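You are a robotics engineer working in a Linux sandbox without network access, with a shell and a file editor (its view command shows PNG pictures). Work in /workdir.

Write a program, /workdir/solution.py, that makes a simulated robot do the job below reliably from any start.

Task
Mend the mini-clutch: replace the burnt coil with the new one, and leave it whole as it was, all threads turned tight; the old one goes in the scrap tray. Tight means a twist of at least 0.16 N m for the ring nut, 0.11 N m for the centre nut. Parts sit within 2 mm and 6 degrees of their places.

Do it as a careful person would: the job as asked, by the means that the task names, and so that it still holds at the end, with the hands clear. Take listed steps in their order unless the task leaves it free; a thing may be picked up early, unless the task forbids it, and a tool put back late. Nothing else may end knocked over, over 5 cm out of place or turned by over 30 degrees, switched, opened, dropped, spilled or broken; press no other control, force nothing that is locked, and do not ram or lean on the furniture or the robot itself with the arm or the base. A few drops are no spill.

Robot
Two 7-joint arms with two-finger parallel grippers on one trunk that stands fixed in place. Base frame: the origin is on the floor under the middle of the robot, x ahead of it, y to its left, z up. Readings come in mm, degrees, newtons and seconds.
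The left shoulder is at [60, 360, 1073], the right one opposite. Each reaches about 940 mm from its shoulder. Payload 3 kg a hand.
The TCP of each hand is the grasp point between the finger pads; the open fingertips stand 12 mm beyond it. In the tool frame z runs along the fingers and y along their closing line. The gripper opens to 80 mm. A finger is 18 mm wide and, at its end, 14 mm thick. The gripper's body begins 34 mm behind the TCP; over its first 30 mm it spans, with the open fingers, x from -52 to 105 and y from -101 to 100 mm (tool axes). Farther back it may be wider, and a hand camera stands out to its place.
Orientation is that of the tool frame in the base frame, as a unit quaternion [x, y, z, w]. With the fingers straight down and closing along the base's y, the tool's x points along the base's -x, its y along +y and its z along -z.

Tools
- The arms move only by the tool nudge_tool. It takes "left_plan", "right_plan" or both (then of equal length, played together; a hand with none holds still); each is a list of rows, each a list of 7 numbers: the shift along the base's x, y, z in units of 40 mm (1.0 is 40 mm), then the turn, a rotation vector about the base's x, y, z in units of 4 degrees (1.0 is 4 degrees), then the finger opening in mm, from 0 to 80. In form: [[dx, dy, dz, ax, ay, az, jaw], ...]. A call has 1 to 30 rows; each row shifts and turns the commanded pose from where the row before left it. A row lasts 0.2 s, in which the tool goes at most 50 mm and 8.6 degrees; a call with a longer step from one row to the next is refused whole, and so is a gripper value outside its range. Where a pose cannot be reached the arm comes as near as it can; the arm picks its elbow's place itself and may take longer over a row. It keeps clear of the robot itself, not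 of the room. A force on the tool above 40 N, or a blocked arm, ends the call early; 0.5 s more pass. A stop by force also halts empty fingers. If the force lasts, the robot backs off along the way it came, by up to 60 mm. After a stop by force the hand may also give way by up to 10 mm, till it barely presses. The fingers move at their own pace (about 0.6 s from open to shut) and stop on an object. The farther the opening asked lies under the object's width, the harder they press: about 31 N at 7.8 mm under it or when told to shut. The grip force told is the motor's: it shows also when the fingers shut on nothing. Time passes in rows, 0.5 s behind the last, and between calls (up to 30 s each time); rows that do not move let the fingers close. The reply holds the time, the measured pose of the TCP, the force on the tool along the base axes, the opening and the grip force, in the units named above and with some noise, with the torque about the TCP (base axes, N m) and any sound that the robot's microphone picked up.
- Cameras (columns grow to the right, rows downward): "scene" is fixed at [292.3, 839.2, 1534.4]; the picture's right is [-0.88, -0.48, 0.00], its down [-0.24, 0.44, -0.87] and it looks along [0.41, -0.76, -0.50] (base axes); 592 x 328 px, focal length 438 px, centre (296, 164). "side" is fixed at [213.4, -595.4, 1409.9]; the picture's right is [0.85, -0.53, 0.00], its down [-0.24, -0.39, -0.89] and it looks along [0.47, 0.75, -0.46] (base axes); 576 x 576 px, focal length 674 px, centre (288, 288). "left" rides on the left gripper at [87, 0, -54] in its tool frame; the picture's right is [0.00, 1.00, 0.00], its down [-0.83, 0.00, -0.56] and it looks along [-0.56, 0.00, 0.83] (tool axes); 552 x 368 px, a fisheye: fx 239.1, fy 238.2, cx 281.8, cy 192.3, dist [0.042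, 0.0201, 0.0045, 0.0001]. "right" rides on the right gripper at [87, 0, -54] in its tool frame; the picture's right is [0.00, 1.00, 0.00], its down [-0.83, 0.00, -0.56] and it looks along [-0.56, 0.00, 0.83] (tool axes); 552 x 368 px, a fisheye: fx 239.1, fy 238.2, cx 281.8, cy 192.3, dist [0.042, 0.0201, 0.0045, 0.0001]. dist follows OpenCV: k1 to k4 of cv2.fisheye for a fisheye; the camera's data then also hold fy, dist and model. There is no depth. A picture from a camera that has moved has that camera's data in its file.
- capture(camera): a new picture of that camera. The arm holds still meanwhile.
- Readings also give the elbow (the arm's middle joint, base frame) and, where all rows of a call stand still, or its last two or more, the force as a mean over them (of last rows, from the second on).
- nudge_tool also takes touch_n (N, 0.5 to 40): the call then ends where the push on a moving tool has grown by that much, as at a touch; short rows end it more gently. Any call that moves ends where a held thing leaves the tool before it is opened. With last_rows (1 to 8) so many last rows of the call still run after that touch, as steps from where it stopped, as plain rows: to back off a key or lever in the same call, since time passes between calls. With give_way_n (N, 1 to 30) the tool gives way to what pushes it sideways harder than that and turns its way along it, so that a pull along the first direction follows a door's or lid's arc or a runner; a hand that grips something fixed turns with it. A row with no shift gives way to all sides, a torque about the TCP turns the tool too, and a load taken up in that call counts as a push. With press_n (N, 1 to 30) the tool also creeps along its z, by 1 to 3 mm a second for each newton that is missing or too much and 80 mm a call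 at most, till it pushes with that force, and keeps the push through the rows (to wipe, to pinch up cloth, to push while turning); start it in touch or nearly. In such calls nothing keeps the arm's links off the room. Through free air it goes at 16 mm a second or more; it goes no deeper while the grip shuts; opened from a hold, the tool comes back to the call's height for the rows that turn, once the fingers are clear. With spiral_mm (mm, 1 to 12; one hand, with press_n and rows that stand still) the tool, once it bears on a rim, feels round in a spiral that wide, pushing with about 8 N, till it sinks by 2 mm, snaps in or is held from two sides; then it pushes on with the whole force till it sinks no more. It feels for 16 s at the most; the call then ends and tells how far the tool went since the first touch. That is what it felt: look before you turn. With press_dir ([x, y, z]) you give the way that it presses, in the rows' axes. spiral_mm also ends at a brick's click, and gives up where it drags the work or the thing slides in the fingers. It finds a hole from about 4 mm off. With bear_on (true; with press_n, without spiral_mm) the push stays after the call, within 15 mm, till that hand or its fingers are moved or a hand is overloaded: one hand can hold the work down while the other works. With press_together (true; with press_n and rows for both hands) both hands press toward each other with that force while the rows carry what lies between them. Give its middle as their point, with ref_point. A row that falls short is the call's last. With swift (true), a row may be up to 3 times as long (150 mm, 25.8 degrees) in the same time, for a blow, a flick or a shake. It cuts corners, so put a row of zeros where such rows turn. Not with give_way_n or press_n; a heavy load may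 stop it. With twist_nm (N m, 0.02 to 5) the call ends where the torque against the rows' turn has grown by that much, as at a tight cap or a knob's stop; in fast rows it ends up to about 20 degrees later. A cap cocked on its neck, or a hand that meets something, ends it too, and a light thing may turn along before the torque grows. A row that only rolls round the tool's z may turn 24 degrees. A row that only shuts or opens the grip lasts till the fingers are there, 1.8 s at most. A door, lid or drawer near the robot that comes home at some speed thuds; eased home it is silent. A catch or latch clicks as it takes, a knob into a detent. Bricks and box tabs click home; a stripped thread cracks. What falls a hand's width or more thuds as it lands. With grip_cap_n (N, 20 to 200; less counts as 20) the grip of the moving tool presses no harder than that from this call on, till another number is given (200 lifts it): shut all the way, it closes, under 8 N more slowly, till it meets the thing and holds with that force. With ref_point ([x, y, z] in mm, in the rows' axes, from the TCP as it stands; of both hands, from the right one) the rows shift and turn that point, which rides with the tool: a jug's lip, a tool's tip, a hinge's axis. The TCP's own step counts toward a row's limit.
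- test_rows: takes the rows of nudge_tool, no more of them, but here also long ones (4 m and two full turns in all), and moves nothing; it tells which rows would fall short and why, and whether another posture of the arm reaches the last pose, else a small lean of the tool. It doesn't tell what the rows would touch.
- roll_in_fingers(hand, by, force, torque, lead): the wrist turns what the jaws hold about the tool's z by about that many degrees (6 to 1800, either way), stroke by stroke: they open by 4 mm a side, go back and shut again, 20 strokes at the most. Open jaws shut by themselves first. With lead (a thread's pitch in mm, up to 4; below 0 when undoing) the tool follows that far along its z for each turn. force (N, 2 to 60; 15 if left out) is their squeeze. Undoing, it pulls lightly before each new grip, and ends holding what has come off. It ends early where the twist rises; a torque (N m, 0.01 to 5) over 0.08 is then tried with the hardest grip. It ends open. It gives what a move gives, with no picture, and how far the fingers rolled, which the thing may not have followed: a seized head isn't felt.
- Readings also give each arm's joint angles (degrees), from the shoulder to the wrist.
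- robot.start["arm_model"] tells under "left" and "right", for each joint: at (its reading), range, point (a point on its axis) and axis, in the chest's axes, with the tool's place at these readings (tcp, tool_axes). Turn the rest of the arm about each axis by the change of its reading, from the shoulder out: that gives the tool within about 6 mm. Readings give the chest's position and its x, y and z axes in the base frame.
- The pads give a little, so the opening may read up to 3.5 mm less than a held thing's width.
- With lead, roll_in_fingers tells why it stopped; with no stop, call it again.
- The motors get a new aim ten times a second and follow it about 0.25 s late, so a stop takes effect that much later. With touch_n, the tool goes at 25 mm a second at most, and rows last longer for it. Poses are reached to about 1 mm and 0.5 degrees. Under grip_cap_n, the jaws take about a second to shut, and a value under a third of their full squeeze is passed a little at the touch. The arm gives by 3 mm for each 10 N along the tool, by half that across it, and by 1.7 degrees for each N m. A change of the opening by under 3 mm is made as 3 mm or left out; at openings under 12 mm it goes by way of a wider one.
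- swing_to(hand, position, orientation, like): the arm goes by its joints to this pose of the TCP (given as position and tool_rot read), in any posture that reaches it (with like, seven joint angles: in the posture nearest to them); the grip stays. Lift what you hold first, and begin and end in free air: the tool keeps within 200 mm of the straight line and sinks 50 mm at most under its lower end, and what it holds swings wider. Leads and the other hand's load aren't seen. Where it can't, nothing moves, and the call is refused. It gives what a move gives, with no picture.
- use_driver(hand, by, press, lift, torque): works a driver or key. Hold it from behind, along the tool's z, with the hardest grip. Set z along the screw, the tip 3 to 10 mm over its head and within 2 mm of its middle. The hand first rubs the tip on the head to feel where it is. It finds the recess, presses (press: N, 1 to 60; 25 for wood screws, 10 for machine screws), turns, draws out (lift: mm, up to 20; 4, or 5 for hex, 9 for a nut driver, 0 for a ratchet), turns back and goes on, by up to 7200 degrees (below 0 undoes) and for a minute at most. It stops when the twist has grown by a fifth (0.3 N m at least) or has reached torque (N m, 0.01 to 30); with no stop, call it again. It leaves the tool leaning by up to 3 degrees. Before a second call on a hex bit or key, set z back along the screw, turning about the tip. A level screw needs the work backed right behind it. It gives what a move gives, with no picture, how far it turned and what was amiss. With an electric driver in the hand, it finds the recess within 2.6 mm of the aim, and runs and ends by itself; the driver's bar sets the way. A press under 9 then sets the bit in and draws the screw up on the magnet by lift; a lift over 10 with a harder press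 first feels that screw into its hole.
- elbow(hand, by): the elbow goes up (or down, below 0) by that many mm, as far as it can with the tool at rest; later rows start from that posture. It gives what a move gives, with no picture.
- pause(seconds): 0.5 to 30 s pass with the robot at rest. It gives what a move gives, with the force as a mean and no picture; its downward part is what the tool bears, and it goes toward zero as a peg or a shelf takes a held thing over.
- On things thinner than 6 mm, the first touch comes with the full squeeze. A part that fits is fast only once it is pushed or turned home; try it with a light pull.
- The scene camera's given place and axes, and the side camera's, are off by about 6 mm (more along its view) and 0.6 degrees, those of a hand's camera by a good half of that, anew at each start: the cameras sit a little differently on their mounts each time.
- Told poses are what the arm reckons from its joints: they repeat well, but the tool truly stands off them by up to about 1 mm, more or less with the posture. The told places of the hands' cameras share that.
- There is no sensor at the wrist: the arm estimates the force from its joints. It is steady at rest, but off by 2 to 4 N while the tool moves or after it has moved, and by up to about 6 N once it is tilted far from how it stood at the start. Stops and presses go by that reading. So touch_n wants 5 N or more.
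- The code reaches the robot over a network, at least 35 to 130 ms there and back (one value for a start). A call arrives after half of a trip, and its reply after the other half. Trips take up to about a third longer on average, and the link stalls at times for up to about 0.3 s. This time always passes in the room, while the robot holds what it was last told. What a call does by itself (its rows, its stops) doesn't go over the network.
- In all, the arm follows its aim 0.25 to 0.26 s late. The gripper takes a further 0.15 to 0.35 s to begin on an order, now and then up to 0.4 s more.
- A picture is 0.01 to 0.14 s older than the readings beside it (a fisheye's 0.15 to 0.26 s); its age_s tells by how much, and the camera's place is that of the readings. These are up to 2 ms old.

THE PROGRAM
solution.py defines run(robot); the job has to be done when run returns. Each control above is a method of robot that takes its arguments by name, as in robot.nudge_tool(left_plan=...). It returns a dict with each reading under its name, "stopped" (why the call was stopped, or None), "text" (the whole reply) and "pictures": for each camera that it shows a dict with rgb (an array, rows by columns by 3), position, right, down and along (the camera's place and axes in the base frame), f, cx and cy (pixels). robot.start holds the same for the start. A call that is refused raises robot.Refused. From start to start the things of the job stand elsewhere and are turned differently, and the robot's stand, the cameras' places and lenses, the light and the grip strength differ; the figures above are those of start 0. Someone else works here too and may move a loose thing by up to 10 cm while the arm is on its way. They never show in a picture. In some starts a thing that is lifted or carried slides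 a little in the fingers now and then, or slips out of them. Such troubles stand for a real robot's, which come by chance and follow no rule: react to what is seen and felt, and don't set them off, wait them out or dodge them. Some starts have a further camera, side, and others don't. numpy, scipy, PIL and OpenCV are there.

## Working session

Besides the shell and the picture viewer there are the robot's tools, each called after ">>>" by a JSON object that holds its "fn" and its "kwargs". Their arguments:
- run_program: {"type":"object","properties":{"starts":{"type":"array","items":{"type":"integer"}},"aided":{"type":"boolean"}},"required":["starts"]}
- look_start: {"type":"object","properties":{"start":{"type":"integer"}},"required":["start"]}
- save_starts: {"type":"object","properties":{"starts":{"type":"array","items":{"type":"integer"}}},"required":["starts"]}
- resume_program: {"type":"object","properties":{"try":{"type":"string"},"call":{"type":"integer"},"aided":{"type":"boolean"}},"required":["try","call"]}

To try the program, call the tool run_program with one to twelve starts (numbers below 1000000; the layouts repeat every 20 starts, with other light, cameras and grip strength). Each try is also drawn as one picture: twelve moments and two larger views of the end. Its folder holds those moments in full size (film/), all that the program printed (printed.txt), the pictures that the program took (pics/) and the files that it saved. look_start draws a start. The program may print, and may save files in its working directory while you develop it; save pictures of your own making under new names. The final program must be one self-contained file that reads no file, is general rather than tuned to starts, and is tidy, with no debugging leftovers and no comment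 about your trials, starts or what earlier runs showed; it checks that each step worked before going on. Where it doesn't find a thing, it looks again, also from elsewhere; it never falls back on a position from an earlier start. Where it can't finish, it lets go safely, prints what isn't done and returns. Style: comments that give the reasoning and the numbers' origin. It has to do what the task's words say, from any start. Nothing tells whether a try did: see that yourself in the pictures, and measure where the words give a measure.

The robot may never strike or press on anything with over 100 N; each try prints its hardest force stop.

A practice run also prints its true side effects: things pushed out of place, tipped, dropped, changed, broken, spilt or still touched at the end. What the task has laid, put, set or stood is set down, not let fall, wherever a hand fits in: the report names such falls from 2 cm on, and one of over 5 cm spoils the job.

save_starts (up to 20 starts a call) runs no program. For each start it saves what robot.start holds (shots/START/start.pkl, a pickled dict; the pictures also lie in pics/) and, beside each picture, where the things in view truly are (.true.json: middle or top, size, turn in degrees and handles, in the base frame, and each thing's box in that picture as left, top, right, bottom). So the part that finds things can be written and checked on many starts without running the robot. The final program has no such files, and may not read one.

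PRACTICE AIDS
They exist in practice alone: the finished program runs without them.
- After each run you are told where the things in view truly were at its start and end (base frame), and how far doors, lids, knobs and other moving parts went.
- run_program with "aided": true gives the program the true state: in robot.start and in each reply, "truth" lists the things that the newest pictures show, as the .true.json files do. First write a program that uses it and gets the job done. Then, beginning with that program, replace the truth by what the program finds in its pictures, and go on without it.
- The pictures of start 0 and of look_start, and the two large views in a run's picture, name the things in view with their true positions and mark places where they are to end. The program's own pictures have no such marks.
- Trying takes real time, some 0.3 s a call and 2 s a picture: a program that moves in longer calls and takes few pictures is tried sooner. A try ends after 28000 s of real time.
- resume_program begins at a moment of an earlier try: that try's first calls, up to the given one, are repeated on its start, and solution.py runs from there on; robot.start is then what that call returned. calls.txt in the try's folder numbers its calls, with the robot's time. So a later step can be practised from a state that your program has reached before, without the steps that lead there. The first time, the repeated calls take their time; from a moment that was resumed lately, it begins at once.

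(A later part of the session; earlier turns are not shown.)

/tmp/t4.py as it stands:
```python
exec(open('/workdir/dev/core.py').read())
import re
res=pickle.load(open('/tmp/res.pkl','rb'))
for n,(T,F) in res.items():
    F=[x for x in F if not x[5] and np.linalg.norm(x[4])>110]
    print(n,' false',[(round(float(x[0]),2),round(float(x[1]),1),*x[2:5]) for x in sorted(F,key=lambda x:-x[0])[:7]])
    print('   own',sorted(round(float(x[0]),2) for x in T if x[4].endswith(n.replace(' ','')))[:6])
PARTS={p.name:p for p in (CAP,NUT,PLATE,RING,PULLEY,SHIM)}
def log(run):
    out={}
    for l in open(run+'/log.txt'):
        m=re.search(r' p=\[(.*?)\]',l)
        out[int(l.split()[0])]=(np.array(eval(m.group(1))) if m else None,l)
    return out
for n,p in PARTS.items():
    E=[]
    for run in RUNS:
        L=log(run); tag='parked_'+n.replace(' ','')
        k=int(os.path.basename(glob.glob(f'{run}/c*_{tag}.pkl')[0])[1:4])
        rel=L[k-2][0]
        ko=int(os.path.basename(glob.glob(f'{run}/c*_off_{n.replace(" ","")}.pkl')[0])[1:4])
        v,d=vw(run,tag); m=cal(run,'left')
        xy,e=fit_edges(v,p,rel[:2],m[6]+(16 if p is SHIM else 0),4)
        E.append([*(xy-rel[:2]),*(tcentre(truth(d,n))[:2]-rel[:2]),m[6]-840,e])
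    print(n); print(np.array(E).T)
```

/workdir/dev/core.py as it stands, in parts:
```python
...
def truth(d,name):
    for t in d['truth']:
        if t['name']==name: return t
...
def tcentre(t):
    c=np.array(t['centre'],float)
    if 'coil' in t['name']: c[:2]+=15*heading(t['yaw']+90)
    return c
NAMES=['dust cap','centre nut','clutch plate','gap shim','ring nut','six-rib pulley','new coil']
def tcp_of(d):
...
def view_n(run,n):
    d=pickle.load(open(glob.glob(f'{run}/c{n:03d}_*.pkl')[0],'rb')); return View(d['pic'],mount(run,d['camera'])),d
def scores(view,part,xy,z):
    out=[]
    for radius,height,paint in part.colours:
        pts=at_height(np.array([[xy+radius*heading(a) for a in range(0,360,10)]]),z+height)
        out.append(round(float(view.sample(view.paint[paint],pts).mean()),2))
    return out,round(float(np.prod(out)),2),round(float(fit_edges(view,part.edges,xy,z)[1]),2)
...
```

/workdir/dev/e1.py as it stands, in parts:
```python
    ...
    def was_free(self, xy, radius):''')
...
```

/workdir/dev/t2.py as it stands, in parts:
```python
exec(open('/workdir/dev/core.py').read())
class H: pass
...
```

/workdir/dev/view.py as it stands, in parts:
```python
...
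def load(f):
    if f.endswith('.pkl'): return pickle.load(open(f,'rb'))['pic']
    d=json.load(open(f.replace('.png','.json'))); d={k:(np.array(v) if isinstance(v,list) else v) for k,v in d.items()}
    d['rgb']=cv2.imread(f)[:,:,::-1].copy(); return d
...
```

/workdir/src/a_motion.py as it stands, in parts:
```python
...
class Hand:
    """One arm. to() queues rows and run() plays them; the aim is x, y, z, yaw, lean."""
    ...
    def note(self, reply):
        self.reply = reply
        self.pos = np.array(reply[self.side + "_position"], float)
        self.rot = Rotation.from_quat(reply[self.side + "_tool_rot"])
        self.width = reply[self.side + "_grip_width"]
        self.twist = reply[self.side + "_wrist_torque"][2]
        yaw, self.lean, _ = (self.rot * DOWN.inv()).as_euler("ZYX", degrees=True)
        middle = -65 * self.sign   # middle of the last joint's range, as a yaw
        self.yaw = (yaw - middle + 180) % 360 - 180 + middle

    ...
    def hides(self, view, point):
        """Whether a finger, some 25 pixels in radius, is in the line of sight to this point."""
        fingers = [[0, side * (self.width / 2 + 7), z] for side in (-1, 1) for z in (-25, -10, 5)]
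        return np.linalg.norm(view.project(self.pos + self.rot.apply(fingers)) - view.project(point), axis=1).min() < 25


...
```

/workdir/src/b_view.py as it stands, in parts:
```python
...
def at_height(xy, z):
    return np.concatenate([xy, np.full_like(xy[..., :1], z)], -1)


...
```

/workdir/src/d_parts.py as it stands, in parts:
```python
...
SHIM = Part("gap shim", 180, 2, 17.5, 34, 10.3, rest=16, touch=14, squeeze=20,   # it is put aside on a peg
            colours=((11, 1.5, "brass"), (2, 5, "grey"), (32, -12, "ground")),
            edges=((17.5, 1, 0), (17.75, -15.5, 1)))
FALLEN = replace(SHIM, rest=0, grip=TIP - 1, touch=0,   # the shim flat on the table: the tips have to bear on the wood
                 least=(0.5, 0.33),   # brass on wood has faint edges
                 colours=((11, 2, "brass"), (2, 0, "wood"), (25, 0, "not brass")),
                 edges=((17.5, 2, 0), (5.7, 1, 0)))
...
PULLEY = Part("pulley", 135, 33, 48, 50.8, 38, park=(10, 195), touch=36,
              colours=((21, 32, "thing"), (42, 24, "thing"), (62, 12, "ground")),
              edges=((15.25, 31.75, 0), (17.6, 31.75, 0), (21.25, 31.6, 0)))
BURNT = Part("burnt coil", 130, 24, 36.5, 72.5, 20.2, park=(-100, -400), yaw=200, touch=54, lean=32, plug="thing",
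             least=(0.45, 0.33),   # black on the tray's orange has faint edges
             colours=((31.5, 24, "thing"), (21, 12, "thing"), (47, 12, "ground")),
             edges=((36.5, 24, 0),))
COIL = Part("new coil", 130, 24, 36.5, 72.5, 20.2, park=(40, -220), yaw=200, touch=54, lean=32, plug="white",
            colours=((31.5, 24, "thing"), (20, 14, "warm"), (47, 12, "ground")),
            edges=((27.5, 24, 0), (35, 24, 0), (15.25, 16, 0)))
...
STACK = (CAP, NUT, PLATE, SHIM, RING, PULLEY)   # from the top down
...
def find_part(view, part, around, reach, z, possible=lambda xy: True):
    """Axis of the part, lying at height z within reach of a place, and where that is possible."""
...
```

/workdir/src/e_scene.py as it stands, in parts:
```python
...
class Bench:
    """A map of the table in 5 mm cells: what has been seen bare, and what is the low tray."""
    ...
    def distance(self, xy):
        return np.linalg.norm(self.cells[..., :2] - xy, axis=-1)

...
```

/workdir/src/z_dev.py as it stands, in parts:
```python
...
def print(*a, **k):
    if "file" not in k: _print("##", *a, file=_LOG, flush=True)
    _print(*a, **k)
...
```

```bash
cd /workdir && cat > dev/t3.py <<'EOF'
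exec(open('/workdir/dev/core.py').read())
from multiprocessing import Pool
class H: pass
PARTS={p.name.replace(' ',''):p for p in (*STACK,BURNT)}
def job(f):
    run=os.path.dirname(f); n=int(os.path.basename(f)[1:4]); pn=f.split('_')[-1][:-4]
    if pn not in PARTS: return None
    part=PARTS[pn]; form=FALLEN if part is SHIM else part
    sts=[s for s in sorted(glob.glob(run+'/state_*')) if int(os.path.basename(s)[6:9])<=n]
    st=pickle.load(open(sts[-1],'rb')); b=Bench(np.zeros(2),0); b.__dict__.update(st['bench'])
    v,d=view_n(run,n); s=d['camera']
    h=H(); h.pos=np.array(d[s+'_position']); h.rot=Rotation.from_quat(d[s+'_tool_rot']); h.width=d[s+'_grip_width']
    t=truth(d,'six-rib pulley' if part is PULLEY else part.name)
    c=None if t is None else tcentre(t)
    on=c is not None and 835<c[2]<875 and not (part is SHIM and c[2]>852)
    others=[(*p,{q.name:q for q in (*STACK,BURNT,COIL)}[k].radius) for k,p in st['lying'].items() if k not in (part.name,'fallen')]+[(*st['peg'],18),(*st['axis'],75)]
    res=[]
    for rad,share,side in VARS:
        def pos(xy):
            disc=b.distance(xy)<rad(form.radius)
            return all(np.linalg.norm(xy-o[:2])>o[2] for o in np.array(others)) and (b.bare|b.tray)[disc].sum()>share*disc.sum() and (xy[1]-st['axis'][1])*(1 if s=='left' else -1)>side and not Hand.hides(h,v,at_height(xy,st['table']+form.height))
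        xy=find_part(v,form,st['axis']+[-60,150*(1 if s=='left' else -1)],320,st['table'],pos)
        res.append(('miss' if on else 'none') if xy is None else 'hit' if on and np.linalg.norm(xy-c[:2])<(22 if part is BURNT else 10) else ('FALSE',np.round(xy-st['axis']).astype(int).tolist()))
    return pn,run[-11:],n,res
VARS=[(lambda r:0.7*r,0.4,-999),(lambda r:max(0.5*r,14),0.75,-999),(lambda r:max(0.5*r,14),0.75,-120),(lambda r:max(0.5*r,18),0.7,-120)]
fs=[]
for run in sorted(glob.glob('/workdir/runs/04[1236]_*')):
    seen={}
    for f in sorted(glob.glob(run+'/c*search-look_around_*.pkl')):
        k=f.split('_')[-1]; seen[k]=seen.get(k,0)+1
        if seen[k]<=14: fs.append(f)
with Pool(8) as p: R=[r for r in p.map(job,fs) if r]
import collections
for pn in PARTS:
    print(pn)
    for i in range(len(VARS)):
        c=collections.Counter(r[3][i] if isinstance(r[3][i],str) else 'FALSE' for r in R if r[0]==pn)
        print('   ',i,dict(sorted(c.items())), [r[3][i][1] for r in R if r[0]==pn and not isinstance(r[3][i],str)][:12] if i in (0,2,3) else '')
EOF
nproc; time python3 dev/t3.py
```

```text
2
dustcap
    0 {'FALSE': 10, 'hit': 77, 'miss': 1} [[-63, 214], [-63, 214], [-83, 205], [-83, 204], [-42, 162], [-41, 162], [-134, 181], [-133, 180], [-78, 224], [-78, 223]]
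    1 {'FALSE': 10, 'hit': 77, 'miss': 1} 
    2 {'FALSE': 10, 'hit': 77, 'miss': 1} [[-63, 214], [-63, 214], [-83, 205], [-83, 204], [-42, 162], [-41, 162], [-134, 181], [-133, 180], [-78, 224], [-78, 223]]
    3 {'FALSE': 10, 'hit': 77, 'miss': 1} [[-63, 214], [-63, 214], [-83, 205], [-83, 204], [-42, 162], [-41, 162], [-134, 181], [-133, 180], [-78, 224], [-78, 223]]
centrenut
    0 {'FALSE': 9, 'hit': 36, 'miss': 5, 'none': 10} [[82, -82], [85, 227], [95, 231], [-64, 143], [-92, 95], [-110, 381], [56, -95], [-101, 382], [90, -38]]
    1 {'FALSE': 12, 'hit': 35, 'miss': 5, 'none': 8} 
    2 {'FALSE': 12, 'hit': 36, 'miss': 4, 'none': 8} [[82, -82], [85, 227], [95, 231], [-64, 143], [-92, 95], [-130, 81], [86, 74], [86, -9], [56, -95], [114, -4], [116, -54], [90, -38]]
    3 {'FALSE': 14, 'hit': 36, 'miss': 2, 'none': 8} [[82, -82], [85, 227], [95, 231], [-64, 143], [-92, 95], [-130, 81], [-130, 81], [-131, 81], [86, 74], [86, -9], [56, -95], [17, 115]]
clutchplate
    0 {'FALSE': 2, 'hit': 32, 'none': 12} [[4, -155], [4, -156]]
    1 {'FALSE': 2, 'hit': 32, 'none': 12} 
    2 {'FALSE': 2, 'hit': 32, 'none': 12} [[104, -112], [105, -113]]
    3 {'FALSE': 2, 'hit': 32, 'none': 12} [[104, -112], [105, -113]]
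gapshim
    0 {'FALSE': 5, 'hit': 92, 'miss': 10, 'none': 16} [[-4, 362], [131, 31], [136, -89], [121, 142], [133, 10]]
    1 {'FALSE': 5, 'hit': 92, 'miss': 10, 'none': 16} 
    2 {'FALSE': 5, 'hit': 92, 'miss': 10, 'none': 16} [[-4, 362], [131, 31], [136, -89], [121, 142], [133, 10]]
    3 {'FALSE': 5, 'hit': 92, 'miss': 10, 'none': 16} [[-4, 362], [131, 31], [136, -89], [121, 142], [133, 10]]
ringnut
    0 {'hit': 20, 'none': 12} []
    1 {'hit': 20, 'none': 12} 
    2 {'hit': 20, 'none': 12} []
    3 {'hit': 20, 'none': 12} []
pulley
    0 {'FALSE': 1, 'hit': 6, 'none': 27} [[42, -143]]
    1 {'FALSE': 1, 'hit': 6, 'none': 27} 
    2 {'hit': 6, 'none': 28} []
    3 {'hit': 6, 'none': 28} []
burntcoil
    0 {'FALSE': 32, 'hit': 64, 'miss': 11, 'none': 16} [[-63, -159], [-65, -150], [-63, -160], [-65, -150], [-57, -159], [-48, -156], [-38, -156], [-45, -164], [-52, -150], [-62, -160], [-69, -154], [-61, -154]]
    1 {'FALSE': 30, 'hit': 64, 'miss': 13, 'none': 16} 
    2 {'FALSE': 30, 'hit': 64, 'miss': 13, 'none': 16} [[-63, -159], [-65, -150], [-63, -160], [-65, -150], [-57, -159], [-48, -156], [-38, -156], [-45, -164], [-52, -150], [-62, -160], [-69, -154], [-61, -154]]
    3 {'FALSE': 30, 'hit': 64, 'miss': 13, 'none': 16} [[-63, -159], [-65, -150], [-63, -160], [-65, -150], [-57, -159], [-48, -156], [-38, -156], [-45, -164], [-52, -150], [-62, -160], [-69, -154], [-61, -154]]
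real	1m13.897s
user	2m12.043s
sys	0m13.274s
```

```bash
cd /workdir && python3 - <<'EOF'
s=open('dev/t3.py').read()
s=s.replace("for rad,share,side in VARS:","bef=before(run,s)\n    for outer,side,usebef in VARS:")
s=s.replace("disc=b.distance(xy)<rad(form.radius)","disc=b.distance(xy)<14")
s=s.replace("(b.bare|b.tray)[disc].sum()>share*disc.sum()","b.was_free(xy,0.7*form.radius) and (b.bare|b.tray)[disc].sum()>outer*disc.sum()")
s=s.replace("st['table']+form.height))\n","st['table']+form.height)) and not (usebef and any(find_part(o,replace(form,least=(form.least[0]*usebef,form.least[1]*usebef)),xy,6,st['table']) is not None for o in bef))\n")
s=s.replace("VARS=[(lambda r:0.7*r,0.4,-999),(lambda r:max(0.5*r,14),0.75,-999),(lambda r:max(0.5*r,14),0.75,-120),(lambda r:max(0.5*r,18),0.7,-120)]",
"""VARS=[(0,-999,0),(0.75,-100,0),(0,-999,1),(0.75,-100,1)]
@functools.lru_cache(2)
def before(run,s):
    out=[]
    for f in sorted(glob.glob(run+'/c0[1-6]*.pkl')):
        n=int(os.path.basename(f)[1:4])
        if n in (14,28) or 'measure' in f or 'find_peg' in f: out.append(view_n(run,n)[0])
    return out""")
s=s.replace("for pn in PARTS:","for pn in ('centrenut','clutchplate','gapshim','pulley','ringnut'):").replace("if pn not in PARTS: return None","if pn not in PARTS or pn in ('dustcap','burntcoil'): return None").replace("if i in (0,2,3) else ''","")
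s=s.replace("Pool(8)","Pool(2)").replace("p.map(job,fs)","p.map(job,fs,chunksize=20)")
open('dev/t4.py','w').write(s)
EOF
time python3 dev/t4.py
```

```text
centrenut
    0 {'FALSE': 9, 'hit': 36, 'miss': 5, 'none': 10} [[82, -82], [85, 227], [95, 231], [-64, 143], [-92, 95], [-110, 381], [56, -95], [-101, 382], [90, -38]]
    1 {'FALSE': 11, 'hit': 36, 'miss': 4, 'none': 9} [[82, -82], [85, 227], [95, 231], [-64, 143], [-92, 95], [-130, 81], [86, 74], [86, -9], [114, -4], [116, -54], [90, -38]]
    2 {'FALSE': 14, 'hit': 37, 'none': 9} [[85, 227], [95, 231], [-64, 143], [-92, 95], [-130, 81], [-130, 81], [-130, 81], [-130, 81], [-131, 81], [-110, 381], [86, -9], [56, -95]]
    3 {'FALSE': 13, 'hit': 37, 'miss': 2, 'none': 8} [[85, 227], [95, 231], [-64, 143], [-92, 95], [-130, 81], [-130, 81], [-19, 309], [128, -93], [86, -9], [66, -70], [114, -4], [116, -54]]
clutchplate
    0 {'FALSE': 2, 'hit': 32, 'none': 12} [[4, -155], [4, -156]]
    1 {'hit': 32, 'none': 14} []
    2 {'FALSE': 2, 'hit': 32, 'none': 12} [[4, -155], [4, -156]]
    3 {'hit': 32, 'none': 14} []
gapshim
    0 {'FALSE': 5, 'hit': 92, 'miss': 10, 'none': 16} [[-4, 362], [131, 31], [136, -89], [121, 142], [133, 10]]
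    1 {'FALSE': 5, 'hit': 92, 'miss': 10, 'none': 16} [[-4, 362], [131, 31], [136, -89], [121, 142], [133, 10]]
    2 {'FALSE': 5, 'hit': 92, 'miss': 10, 'none': 16} [[-4, 362], [131, 31], [136, -89], [121, 142], [133, 10]]
    3 {'FALSE': 5, 'hit': 92, 'miss': 10, 'none': 16} [[-4, 362], [131, 31], [136, -89], [121, 142], [133, 10]]
pulley
    0 {'FALSE': 1, 'hit': 6, 'none': 27} [[42, -143]]
    1 {'hit': 6, 'none': 28} []
    2 {'FALSE': 1, 'hit': 6, 'none': 27} [[42, -143]]
    3 {'hit': 6, 'none': 28} []
ringnut
    0 {'hit': 20, 'none': 12} []
    1 {'hit': 20, 'none': 12} []
    2 {'hit': 20, 'none': 12} []
    3 {'hit': 20, 'none': 12} []
real	1m23.823s
user	2m36.660s
sys	0m2.107s
```

```bash
cd /workdir && python3 - <<'EOF'
s=open('dev/t4.py').read()
s=s.replace("VARS=[(0,-999,0),(0.75,-100,0),(0,-999,1),(0.75,-100,1)]","VARS=[(0.75,-100,0)]").replace("bef=before(run,s)","bef=[]")
s=s.replace("    return pn,run[-11:],n,res","    return pn,run[-11:],n,res,None if xy is None else scores(v,form,xy,st['table']),None if t is None else t.get('tilt')")
s=s[:s.index("import collections")]+'''
for pn in ('centrenut','gapshim'):
    print(pn,'hits',sorted((r[4][1],r[4][2],r[5]) for r in R if r[0]==pn and r[3][0]=='hit')[:22])
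    for r in R:
        if r[0]==pn and not isinstance(r[3][0],str): print('  F',r[1],r[2],r[3][0][1],r[4])
'''
s=s.replace("pn in ('dustcap','burntcoil')","pn not in ('centrenut','gapshim')")
open('dev/t5.py','w').write(s)
EOF
python3 dev/t5.py
```

```text
centrenut hits [(0.38, 0.58, 104), (0.61, 0.63, 101), (0.62, 0.56, 104), (0.64, 0.62, 0), (0.65, 0.6, 101), (0.88, 0.63, 0), (0.9, 0.66, 0), (1.0, 0.62, 0), (1.0, 0.62, 0), (1.0, 0.64, 0), (1.0, 0.65, 0), (1.0, 0.66, 0), (1.0, 0.66, 0), (1.0, 0.68, 0), (1.0, 0.69, 0), (1.0, 0.69, 0), (1.0, 0.7, 0), (1.0, 0.72, 0), (1.0, 0.72, 0), (1.0, 0.74, 0), (1.0, 0.75, 0), (1.0, 0.75, 0)]
  F /046_start0 160 [82, -82] ([1.0, 0.34], 0.34, 0.66)
  F /046_start0 166 [85, 227] ([0.25, 0.3], 0.07, 0.59)
  F /046_start0 168 [95, 231] ([0.44, 0.3], 0.13, 0.58)
  F /046_start0 179 [-64, 143] ([0.99, 0.66], 0.65, 0.58)
  F /046_start0 181 [-92, 95] ([1.0, 0.65], 0.65, 0.65)
  F /046_start0 195 [-130, 81] ([1.0, 0.43], 0.43, 0.55)
  F 046_start17 118 [86, 74] ([1.0, 0.39], 0.39, 0.56)
  F 046_start17 120 [86, -9] ([1.0, 0.29], 0.29, 0.51)
  F 046_start17 124 [114, -4] ([1.0, 0.24], 0.24, 0.65)
  F 046_start17 126 [116, -54] ([1.0, 0.37], 0.37, 0.6)
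  F 046_start17 166 [90, -38] ([0.78, 0.48], 0.37, 0.48)
gapshim hits [(0.48, 0.69, 0), (0.48, 0.85, 0), (0.51, 0.5, 11), (0.54, 0.68, 9), (0.68, 0.48, 0), (0.79, 0.64, 0), (0.96, 0.43, 0), (0.98, 0.54, 11), (0.99, 0.47, 9), (0.99, 0.55, 11), (1.0, 0.33, 0), (1.0, 0.33, 0), (1.0, 0.36, 0), (1.0, 0.37, 0), (1.0, 0.38, 0), (1.0, 0.38, 0), (1.0, 0.39, 0), (1.0, 0.39, 0), (1.0, 0.39, 9), (1.0, 0.4, 0), (1.0, 0.4, 0), (1.0, 0.4, 0)]
  F 041_start17 320 [-4, 362] ([0.64, 1.0, 0.85], 0.54, 0.39)
  F 042_start12 281 [131, 31] ([0.69, 1.0, 0.7], 0.48, 0.51)
  F 042_start12 283 [136, -89] ([0.75, 0.99, 0.54], 0.4, 0.41)
  F 042_start12 287 [121, 142] ([0.63, 0.97, 0.5], 0.31, 0.44)
  F 046_start33 219 [133, 10] ([0.68, 1.0, 0.56], 0.38, 0.5)
```

```bash
cd /workdir; ls; wc -l src/*; cat build.sh; cat src/a_motion.py
```

```text
__pycache__
build.sh
dev
pics
runs
shots
solution.py
src
src_old1
src_old2
src_old3
start0
  213 src/a_motion.py
   84 src/b_view.py
   63 src/c_calib.py
  111 src/d_parts.py
  170 src/e_scene.py
  603 src/f_job.py
   87 src/z_dev.py
 1331 total
#!/bin/bash
# build.sh dev|final
cd /workdir
if [ "$1" = final ]; then cat src/[a-f]_*.py > solution.py; else cat src/[a-f]_*.py src/z_dev.py $2 > solution.py; fi
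python3 -m py_compile solution.py && wc -l solution.py
"""Replace the burnt coil of a small compressor clutch.

The left hand takes the stack apart (dust cap, centre nut, clutch plate, gap shim, ring nut, pulley) and
parks the parts. The right hand carries the burnt coil to the scrap tray and fits the new one. The left hand
then builds the stack up again and tightens both nuts.

The fits leave about a millimetre, which is less than the cameras' mounts are off. So each hand camera is first
calibrated on the table's grain, the shaft is found by touch, and each parked part is looked at once where it
was let go, which shows what error is left. Lengths are in mm, angles in degrees, forces in N.
"""
import contextlib
import functools
import itertools
import math
from dataclasses import dataclass, replace

import cv2
import numpy as np
from scipy.ndimage import gaussian_filter1d, maximum_filter
from scipy.optimize import least_squares
from scipy.spatial.transform import Rotation

DOWN = Rotation.from_quat([0, 1, 0, 0])   # fingers straight down, closing along the base's y
TIP = 12.3                                # fingertips beyond the TCP
GIVE = 0.7                                # what the arm yields along the fingers, for each newton
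HARDEST = 200                             # the grip cap that lifts the cap
SHAFT = 202                               # top of the shaft above the table
TRAVEL = 262                              # TCP above the table: the deepest load (38) clears the shaft by 22
UNDONE, DONE_UP = 85, -215                # a screwing stroke: five flats of a nut, within the last joint's range


class Trouble(Exception):
    """A step did not work."""


class Missed(Trouble):
    """A pick or a placing did not work, or the part slipped; it may be tried again."""


# ---------------------------------------------------------------- the arms

def attitude(yaw, lean=0.0):
    """Tool orientation: fingers down, turned by yaw, then leaned so that the camera side rises."""
    return Rotation.from_euler("ZY", [yaw, lean], degrees=True) * DOWN


def heading(degrees):
    return np.array([math.cos(math.radians(degrees)), math.sin(math.radians(degrees))])


def turned(xy, degrees):
    return xy[0] * heading(degrees) + xy[1] * heading(degrees + 90)


class Hand:
    """One arm. to() queues rows and run() plays them; the aim is x, y, z, yaw, lean."""

    def __init__(self, robot, side):
        self.robot, self.side = robot, side
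        self.sign = 1 if side == "left" else -1
        self.rows, self.jaw = [], 80.0
        self.mount = np.zeros(6)   # the camera's error, see View
        self.axis = None           # the compressor's shaft as this arm reckons it
        self.held = None           # the loose part in the jaws,
        self.ahead = 0.0           # how far its axis is from the TCP along heading(yaw),
        self.home_yaw = 0.0        # and the yaw at which it is turned as it was on the shaft
        self.note(robot.start)
        self.sync(turn=True)

    def note(self, reply):
        self.reply = reply
        self.pos = np.array(reply[self.side + "_position"], float)
        self.rot = Rotation.from_quat(reply[self.side + "_tool_rot"])
        self.width = reply[self.side + "_grip_width"]
        self.twist = reply[self.side + "_wrist_torque"][2]
        yaw, self.lean, _ = (self.rot * DOWN.inv()).as_euler("ZYX", degrees=True)
        middle = -65 * self.sign   # middle of the last joint's range, as a yaw
        self.yaw = (yaw - middle + 180) % 360 - 180 + middle

    def sync(self, turn=False):
        """Count the next rows from where the tool is, not from where it was sent."""
        if turn:
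            self.aim, self.aim_rot = np.array([*self.pos, self.yaw, self.lean]), self.rot
        self.aim[:3] = self.pos
        return self

    def to(self, xy=None, z=None, yaw=None, lean=None, jaw=None, step=35.0, turn=20.0):
        goal = self.aim.copy()
        for where, value in ((slice(0, 2), xy), (2, z), (3, yaw), (4, lean)):
            if value is not None:
                goal[where] = value
        if jaw is not None:
            self.jaw = float(min(jaw, 80))
        if (self.aim_rot * attitude(*self.aim[3:]).inv()).magnitude() > 1e-3:
            self._row(self.aim)
        start, way = self.aim, goal - self.aim
        if max(abs(start[4]), abs(goal[4])) > 1.5 or np.linalg.norm(way[:3]) > 1.6:
            turn = min(turn, 8.0)   # only a pure roll may exceed 8.6 degrees a row
        # Downward no faster than 20 mm a row, so that the force stop would catch a bump in good time.
        count = math.ceil(max(1, np.linalg.norm(way[:3]) / step, -way[2] / 20, np.hypot(*way[3:]) / turn))
        for k in range(1, count + 1):
            self._row(start + way * k / count)
        return self

    def _row(self, aim):
        rot = attitude(*aim[3:])
        turn = (rot * self.aim_rot.inv()).as_rotvec(degrees=True)
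        self.rows.append([*map(float, (aim[:3] - self.aim[:3]) / 40), *map(float, turn / 4), self.jaw])
        self.aim, self.aim_rot = aim, rot

    def by(self, dz, **how):
        return self.to(z=self.aim[2] + dz, **how)

    def wait(self, rows=1, jaw=None):
        if jaw is not None:
            self.jaw = float(min(jaw, 80))
        self.rows += [[0.0] * 6 + [self.jaw]] * rows
        return self

    def run(self, **options):
        """Play the queued rows. Returns False if a touch or a force ended them early."""
        rows, self.rows, stopped = self.rows, [], None
        while rows and not stopped:
            self.note(self.robot.nudge_tool(**{self.side + "_plan": rows[:30]}, **options))
            rows, stopped = rows[30:], self.reply["stopped"]
        if stopped:
            self.sync(turn=True)
        if self.held and (self.width < self.held.width - 4 or "left the tool" in (stopped or "")):
            part, self.held = self.held, None
            raise Missed(f"the {part.name} slipped out of the fingers")
        return not stopped

    def go(self):
        """Play the queued rows as a move through free air."""
        if not self.run():
            raise Missed(f"the {self.side} arm was stopped on its way")

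    def stray(self):
        """How far the tool is off its aim, a degree counting as a mm. The robot goes on from where it got to."""
        off = max(np.linalg.norm(self.pos - self.aim[:3]), math.degrees((self.rot * self.aim_rot.inv()).magnitude()))
        if off > 2.5:
            self.sync(turn=True)
        return off

    def arrive(self):
        """As go(), before a descent that is only safe at the very place."""
        goal = self.aim.copy()
        self.go()
        if self.stray() > 2.5:   # a pose on the way may have been out of reach
            self.to(goal[:2], *goal[2:]).go()
        if self.stray() > 7:
            raise Missed(f"the {self.side} arm falls short of its aim")

    def settle(self, xy, z, yaw, lean=0.0):
        """Come down to a pose in short steps until one of them lands well: each adds up to 0.5 mm of error."""
        for above in (3.0, 1.5, 0.0, 0.5, 0.0):
            self.to(xy, z + above, yaw, lean, step=15).wait().go()
            off = np.linalg.norm(self.sync().pos[:2] - xy)
            if above < 2 and off < 0.3:
                break
        if off > 2 or abs(self.yaw - yaw) > 3:
            raise Missed(f"the {self.side} arm does not reach {np.round(xy)}")

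    def feel_down(self, xy, z, push, step=3.0):
        """Sink toward z. Returns True if something bore before that.

        The force estimate wanders by up to 4 N, so a touch only counts once a second try gets no deeper."""
        yaw, lean = self.aim[3:]
        for _ in range(8):
            before = self.pos[2]
            if self.to(xy, z, yaw, lean, step=step).run(touch_n=push):
                return self.pos[2] > z + 1.6
            if before - self.pos[2] < 0.5:
                break
        return self.pos[2] > z + 1

    def press(self, force):
        """Bear down with this force on what lies just under the tool, then lift off. Returns the height reached."""
        self.wait(14).run(press_n=force)
        reached = self.pos[2]
        if not self.sync().by(GIVE * force + 12, step=5).run():   # nothing is above the fingers, so try once more
            self.by(12, step=7).go()
        self.sync()
        return reached

    def shut(self, squeeze):
        self.wait(jaw=0).run(grip_cap_n=squeeze)

    def look(self):
        """A picture at rest; the extra row outlasts the arm's lag and the picture's age."""
        self.wait().go()
        self.stray()
        return View(self.robot.capture(camera=self.side)["pictures"][self.side], self.mount)

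    def hides(self, view, point):
        """Whether a finger, some 25 pixels in radius, is in the line of sight to this point."""
        fingers = [[0, side * (self.width / 2 + 7), z] for side in (-1, 1) for z in (-25, -10, 5)]
        return np.linalg.norm(view.project(self.pos + self.rot.apply(fingers)) - view.project(point), axis=1).min() < 25


def tip_depth(lean):
    """How far the fingertips reach below the TCP; they are 18 mm wide, less their rounded corners."""
    return TIP * math.cos(math.radians(lean)) + 8 * abs(math.sin(math.radians(lean)))


def hand_points(opening):
    """Points that fill the hand, in the tool frame: fingers, their links, body, its lug, camera and wrist."""
    jaw = min(opening, 80) / 2
    boxes = [(-9, 9, jaw, jaw + 14, -15, 12), (-9, 9, jaw, jaw + 26, -34, -15), (-17, 17, 0, 102, -105, -34),
             (-52, -17, 0, 16, -80, -46), (69, 110, 0, 25, -85, -50), (-44, 44, 0, 44, -200, -112)]
    half = [point for box in boxes for point in itertools.product(
        *(np.linspace(low, high, 2 + int((high - low) / 12)) for low, high in zip(box[::2], box[1::2])))]
    return np.concatenate([half, np.array(half) * [1, -1, 1]])
```

```bash
cd /workdir; cat src/b_view.py src/c_calib.py src/d_parts.py
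```

```text
# ---------------------------------------------------------------- the cameras

def chroma(rgb):
    """Red and blue against green, as logarithms: these hardly change in a shadow."""
    level = np.log(rgb.astype(np.float32) + 6)
    return np.stack([level[..., 0] - level[..., 1], level[..., 2] - level[..., 1]], -1)


def grid(middle, half, step, z):
    """Points of a level square, indexed [along x, along y]."""
    line = np.arange(-half, half + step / 2, step)
    x, y = np.meshgrid(middle[0] + line, middle[1] + line, indexing="ij")
    return np.stack([x, y, np.full_like(x, z)], -1)


def at_height(xy, z):
    return np.concatenate([xy, np.full_like(xy[..., :1], z)], -1)


class View:
    """A picture of a hand camera. mount is that camera's error: shift and turn, in its own axes."""

    def __init__(self, picture, mount):
        self.rgb = picture["rgb"].astype(np.float32)
        self.focal = np.array([picture["f"], picture["fy"]], float)
        self.middle = np.array([picture["cx"], picture["cy"]], float)
        self.bend = [*picture["dist"][::-1], 1.0]
        self.told_eye = np.array(picture["position"], float)
        self.told_axes = np.array([picture["right"], picture["down"], picture["along"]], float).T
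        self.remount(mount)

    def remount(self, mount):
        self.eye = self.told_eye + self.told_axes @ mount[:3]
        self.axes = self.told_axes @ Rotation.from_rotvec(mount[3:6], degrees=True).as_matrix()

    def project(self, points):
        local = (points - self.eye) @ self.axes
        off = np.hypot(local[..., :1], local[..., 1:2]) + 1e-9
        angle = np.arctan2(off, local[..., 2:])
        return self.middle + self.focal * local[..., :2] / off * angle * np.polyval(self.bend, angle ** 2)

    def ray(self, pixels):
        flat = (pixels - self.middle) / self.focal
        angle = bent = np.linalg.norm(flat, axis=-1, keepdims=True) + 1e-9
        for _ in range(12):
            angle = bent / np.polyval(self.bend, angle ** 2)
        return np.concatenate([flat / bent * np.sin(angle), np.cos(angle)], -1) @ self.axes.T

    def on_plane(self, pixels, z):
        ray = self.ray(pixels)
        return self.eye + ray * (z - self.eye[2]) / ray[..., 2:]

    def sample(self, image, points):
        """The image's values where these points appear; 0 outside the picture."""
        pixels = self.project(points).astype(np.float32)
        values = cv2.remap(image, pixels.reshape(-1, pixels.shape[-2], 2), None, cv2.INTER_LINEAR)
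        return values.reshape(pixels.shape[:-1] + image.shape[2:])

    def wood(self):
        """The table's colour in this picture: the median of all that is bright and yellowish."""
        tint = chroma(self.rgb)
        woodlike = (abs(tint[..., 0] - 0.25) < 0.2) & (abs(tint[..., 1] + 0.5) < 0.38) & (self.rgb[..., 1] > 50)
        return np.median(self.rgb[woodlike], axis=0) if woodlike.any() else np.ones(3)

    def paint(self):
        """Masks of the paints, judged against the wood so that light and colour cast drop out.

        Against wood, steel and black read (-0.2, 0.33), the cap (0.8, 0.3), blue paint (-1, 0.8) and the tray
        (0.5, -0.3), brass (-0.1, -0.05); the limits lie halfway. Black and steel share one mask, since glare turns black white."""
        rgb = cv2.GaussianBlur(self.rgb, (0, 0), 0.6)
        red, blue = np.moveaxis(chroma(rgb) - chroma(self.wood), -1, 0)
        light = rgb[..., 1] / self.wood[1]
        wood = (np.hypot(red, blue) < 0.22) & (light > 0.45)
        orange = (red > 0.27) & (blue < 0)
        grey = (np.hypot(red + 0.2, blue - 0.35) < 0.3) & ~wood
        brass = (red + 0.6 * blue < -0.05) & (blue < 0.3)   # sheen on the wood can read so too
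        masks = {"wood": wood, "orange": orange, "ground": wood | orange, "thing": ~(wood | orange),
                 "grey": grey, "white": grey & (light > 0.65), "warm": blue < 0.2, "brass": brass, "not brass": ~brass,
                 "red": (red > 0.5) & (blue > 0), "blue": (red < 0) & (blue > 0.55)}
        return {name: mask.astype(np.float32) for name, mask in masks.items()}


def grain(view, points):
    """The table's grain at these points (1 mm apart), and where bare wood shows."""
    rgb = view.sample(view.rgb, points)
    usual = np.median(rgb.reshape(-1, 3), axis=0)
    wood = (np.linalg.norm(chroma(rgb) - chroma(usual), axis=-1) < 0.3) & (rgb[..., 1] > 0.55 * usual[1])
    wood = cv2.erode(wood.astype(np.uint8), np.ones((13, 13), np.uint8)) > 0
    level = np.log(rgb.sum(-1) + 30)
    # Lines of the grain are 2 to 6 mm wide; gloss and shadows are much wider, noise is finer.
    return cv2.GaussianBlur(level, (0, 0), 1.0) - cv2.GaussianBlur(level, (0, 0), 3.5), wood


def match_grain(views, spot, table, reach):
    """Patches of grain seen in two views: (view, pixel, other view, pixel, weight matrix)."""
    points, half = grid(spot, 120, 1.0, table), 24
    maps = [grain(view, points) for view in views]
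    middles = range(half + reach, len(points) - half - reach, 30)
    found = []
    for (a, (map_a, wood_a)), (b, (map_b, wood_b)) in itertools.combinations(zip(views, maps), 2):
        for i, j in itertools.product(middles, middles):
            patch = np.s_[i - half:i + half + 1, j - half:j + half + 1]
            if not (wood_a[patch].all() and wood_b[patch].all()):
                continue
            wide = half + reach
            score = cv2.matchTemplate(map_b[i - wide:i + wide + 1, j - wide:j + wide + 1], map_a[patch],
                                      cv2.TM_CCOEFF_NORMED)
            u, v = np.unravel_index(score.argmax(), score.shape)
            if score[u, v] < 0.6 or not (0 < u < 2 * reach and 0 < v < 2 * reach):
                continue
            s = score[u - 1:u + 2, v - 1:v + 2].astype(float)
            mixed = (s[2, 2] + s[0, 0] - s[0, 2] - s[2, 0]) / 4
            sharp = -np.array([[s[2, 1] + s[0, 1] - 2 * s[1, 1], mixed], [mixed, s[1, 2] + s[1, 0] - 2 * s[1, 1]]])
            if np.linalg.eigvalsh(sharp)[0] < 0.004:
                continue
            shift = [u - reach, v - reach] + np.linalg.solve(sharp, [s[2, 1] - s[0, 1], s[1, 2] - s[1, 0]]) / 2
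            # Straight grain says nothing along its own run: weigh by the peak's sharpness.
            found.append((views.index(a), a.project(points[i, j]), views.index(b),
                          b.project(points[i, j] + [*shift, 0]), np.linalg.cholesky(sharp / np.trace(sharp)).T))
    return found


def calibrate(views, spot, table):
    """The mount error and table height at which all views show the grain in the same place."""
    unknown = np.array([0.0] * 6 + [table])
    for reach in (16, 5, 3):
        found = match_grain(views, spot, unknown[6], reach)
        if len(found) < 20:
            return None
        first, first_pixels, second, second_pixels, weights = map(np.array, zip(*found))

        def misfit(guess):
            apart = np.zeros((len(found), 3))
            for k, view in enumerate(views):
                view.remount(guess)
                apart[first == k] += view.on_plane(first_pixels[first == k], guess[6])
                apart[second == k] -= view.on_plane(second_pixels[second == k], guess[6])
            # The stated spread of the mount (3 mm, 0.35 degrees) steadies what the views leave open.
            return np.concatenate([np.einsum("nij,nj->ni", weights, apart[:, :2]).ravel(),
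                                   0.3 * guess[:6] / [3, 3, 3, 0.35, 0.35, 0.35]])

        unknown = least_squares(misfit, unknown, loss="soft_l1", f_scale=0.3).x
    return unknown if np.median(np.abs(misfit(unknown))) < 0.5 else None


# ---------------------------------------------------------------- the parts, and finding them

@dataclass(frozen=True)
class Part:
    """Sizes are read off the parts, in calibrated pictures and with the jaws."""
    name: str
    seat: float         # underside above the table when fitted
    height: float
    radius: float
    width: float        # what the jaws read when they hold it
    grip: float         # TCP above its underside then: the tips stay 2 to 3 mm off whatever lies below
    colours: tuple      # rings (radius, height, paint) by which it is recognised
    edges: tuple        # circles (radius, height, half that shows: 1 near, -1 far, 0 both)
    park: tuple = ()    # where it is best put aside, from the shaft: first off goes farthest, so none passes over another
    rest: float = 0     # underside above the table there
    yaw: float = 0      # of the hand there: near the one it has on the shaft
    touch: float = 0    # opening at which the fingertips land on its top
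    pitch: float = 0    # of its thread, which has six turns
    squeeze: float = HARDEST
    lean: float = 0     # the coils sit so deep that the shaft has to pass beside the gripper's body
    plug: str = ""      # paint of a coil's plug
    # The least likeness and edge strength. Parts score 0.55 and more, the border of anything large 0.25 and 0.3.
    least: tuple = (0.35, 0.45)

    @property
    def ahead(self):
        """From its axis to the TCP, along heading(yaw): leaning fingers take it with their ends."""
        return TIP * math.sin(math.radians(self.lean))


CAP = Part("dust cap", 187, 18, 12.5, 24.2, 14.5, park=(-135, 300), touch=4,
           colours=((6, 17, "red"), (8, 2, "red"), (25, 9, "ground")),
           edges=((12.5, 0.25, 1), (12.2, 15, -1)))
NUT = Part("centre nut", 186, 10, 8.5, 12.5, 16, park=(-140, 230), yaw=60, pitch=1.25, squeeze=30,
           least=(0.2, 0.45),   # on its side it mirrors the wood
           colours=((4.5, 9, "grey"), (16, 5, "ground")),
           edges=((3.75, 8.8, 0), (7.7, 1, 1), (6.7, 10, -1)))
PLATE = Part("clutch plate", 160, 26, 44, 57.8, 24, park=(-42, 308), touch=42,
             colours=((18, 26, "grey"), (38, 3, "grey"), (56, 10, "ground")),
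             edges=((44, 2, 1), (29, 22, -1)))
SHIM = Part("gap shim", 180, 2, 17.5, 34, 10.3, rest=16, touch=14, squeeze=20,   # it is put aside on a peg
            colours=((11, 1.5, "brass"), (2, 5, "grey"), (32, -12, "ground")),
            edges=((17.5, 1, 0), (17.75, -15.5, 1)))
FALLEN = replace(SHIM, rest=0, grip=TIP - 1, touch=0,   # the shim flat on the table: the tips have to bear on the wood
                 least=(0.5, 0.33),   # brass on wood has faint edges
                 colours=((11, 2, "brass"), (2, 0, "wood"), (25, 0, "not brass")),
                 edges=((17.5, 2, 0), (5.7, 1, 0)))
RING = Part("ring nut", 168, 9, 21, 41, 14.8, park=(-88, 165), yaw=60, touch=33, pitch=1.5,
            colours=((17.5, 5, "thing"), (7, 4, "ground"), (29, 4, "ground")),
            edges=((20.6, 0.5, 1), (20.6, 8.7, -1), (14.4, 8, 1), (14.4, 0.25, -1)))
PULLEY = Part("pulley", 135, 33, 48, 50.8, 38, park=(10, 195), touch=36,
              colours=((21, 32, "thing"), (42, 24, "thing"), (62, 12, "ground")),
              edges=((15.25, 31.75, 0), (17.6, 31.75, 0), (21.25, 31.6, 0)))
BURNT = Part("burnt coil", 130, 24, 36.5, 72.5, 20.2, park=(-100, -400), yaw=200, touch=54, lean=32, plug="thing",
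             least=(0.45, 0.33),   # black on the tray's orange has faint edges
             colours=((31.5, 24, "thing"), (21, 12, "thing"), (47, 12, "ground")),
             edges=((36.5, 24, 0),))
COIL = Part("new coil", 130, 24, 36.5, 72.5, 20.2, park=(40, -220), yaw=200, touch=54, lean=32, plug="white",
            colours=((31.5, 24, "thing"), (20, 14, "warm"), (47, 12, "ground")),
            edges=((27.5, 24, 0), (35, 24, 0), (15.25, 16, 0)))
PEG = Part("shim's peg", 0, 21, 18, 18.9, 18.5,
           colours=((14, 3, "blue"), (30, 4, "ground")),
           edges=((17.75, 0.5, 1), (9, 16, 0)))
STACK = (CAP, NUT, PLATE, SHIM, RING, PULLEY)   # from the top down
NOSE = ((13.75, 178, 0), (36.25, 153.25, 0))    # circles round the shaft once the pulley is off
CAP_MIDDLE = 193                                # middle of the red patch that the fitted cap makes
# The compressor as upright cylinders (x, y, radius, height): body, plug bracket, two ears, two ports.
BODY = ((0, 0, 50, 205), (-58, 0, 22, 152), (0, 64, 19, 90), (0, -64, 19, 90), (55, 25, 14, 45), (55, -25, 14, 45))


def forms(part):
    """How a part can lie when it is off the shaft."""
    return (SHIM, FALLEN) if part is SHIM else (part,)


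def fit_edges(view, edges, xy, z):
    """Where, within 6 mm of xy, these circles lie best on the picture's edges, and how strong those are."""
    toward = math.degrees(math.atan2(*(view.eye[:2] - xy)[::-1]))
    outward = np.array([heading(toward + angle) for angle in range(0, 360, 6)])
    shown = [outward[outward @ outward[0] * half >= -0.01] for _, _, half in edges]
    rim = np.concatenate([at_height(radius * out, z + height) for out, (radius, height, _) in zip(shown, edges)])
    pixel = at_height(np.concatenate(shown), 0) * np.linalg.norm(view.eye - [*xy, z]) / view.focal[0]
    for reach, step in ((6, 0.75), (1, 0.1)):
        places = grid(xy, reach, step, 0).reshape(-1, 1, 3)
        change = view.sample(view.rgb, places + rim + pixel) - view.sample(view.rgb, places + rim - pixel)
        strength = np.sqrt(np.linalg.norm(change, axis=-1) / view.wood[1]).mean(-1)   # the root tames glints
        xy = places[strength.argmax(), 0, :2]
    return xy, strength.max()


def find_part(view, part, around, reach, z, possible=lambda xy: True):
    """Axis of the part, lying at height z within reach of a place, and where that is possible."""
    step, likeness = 2.0, 1.0
    for radius, height, paint in part.colours:
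        rim = math.ceil(radius / step) + 1
        cells = np.arange(-rim, rim + 1) * step
        ring = np.clip(1 - abs(np.hypot(cells[:, None], cells) - radius) / step, 0, 1)
        flat = view.sample(view.paint[paint], grid(around, reach + rim * step, step, z + height))
        likeness = likeness * cv2.filter2D(flat, -1, ring / ring.sum())[rim:-rim, rim:-rim]
    likeness = cv2.GaussianBlur(likeness, (0, 0), 1.0)
    places = grid(around, reach, step, z)[..., :2]
    likely = (likeness == maximum_filter(likeness, 9)) & (likeness > part.least[0])
    candidates = [(fit, place) for fit, place in zip(likeness[likely], places[likely]) if possible(place)]
    best, most = None, 0.0
    for fit, place in sorted(candidates, key=lambda pair: -pair[0])[:8]:
        xy, strength = fit_edges(view, part.edges, place, z)
        if strength > part.least[1] and fit * strength > most:
            best, most = xy, fit * strength
    return best
```

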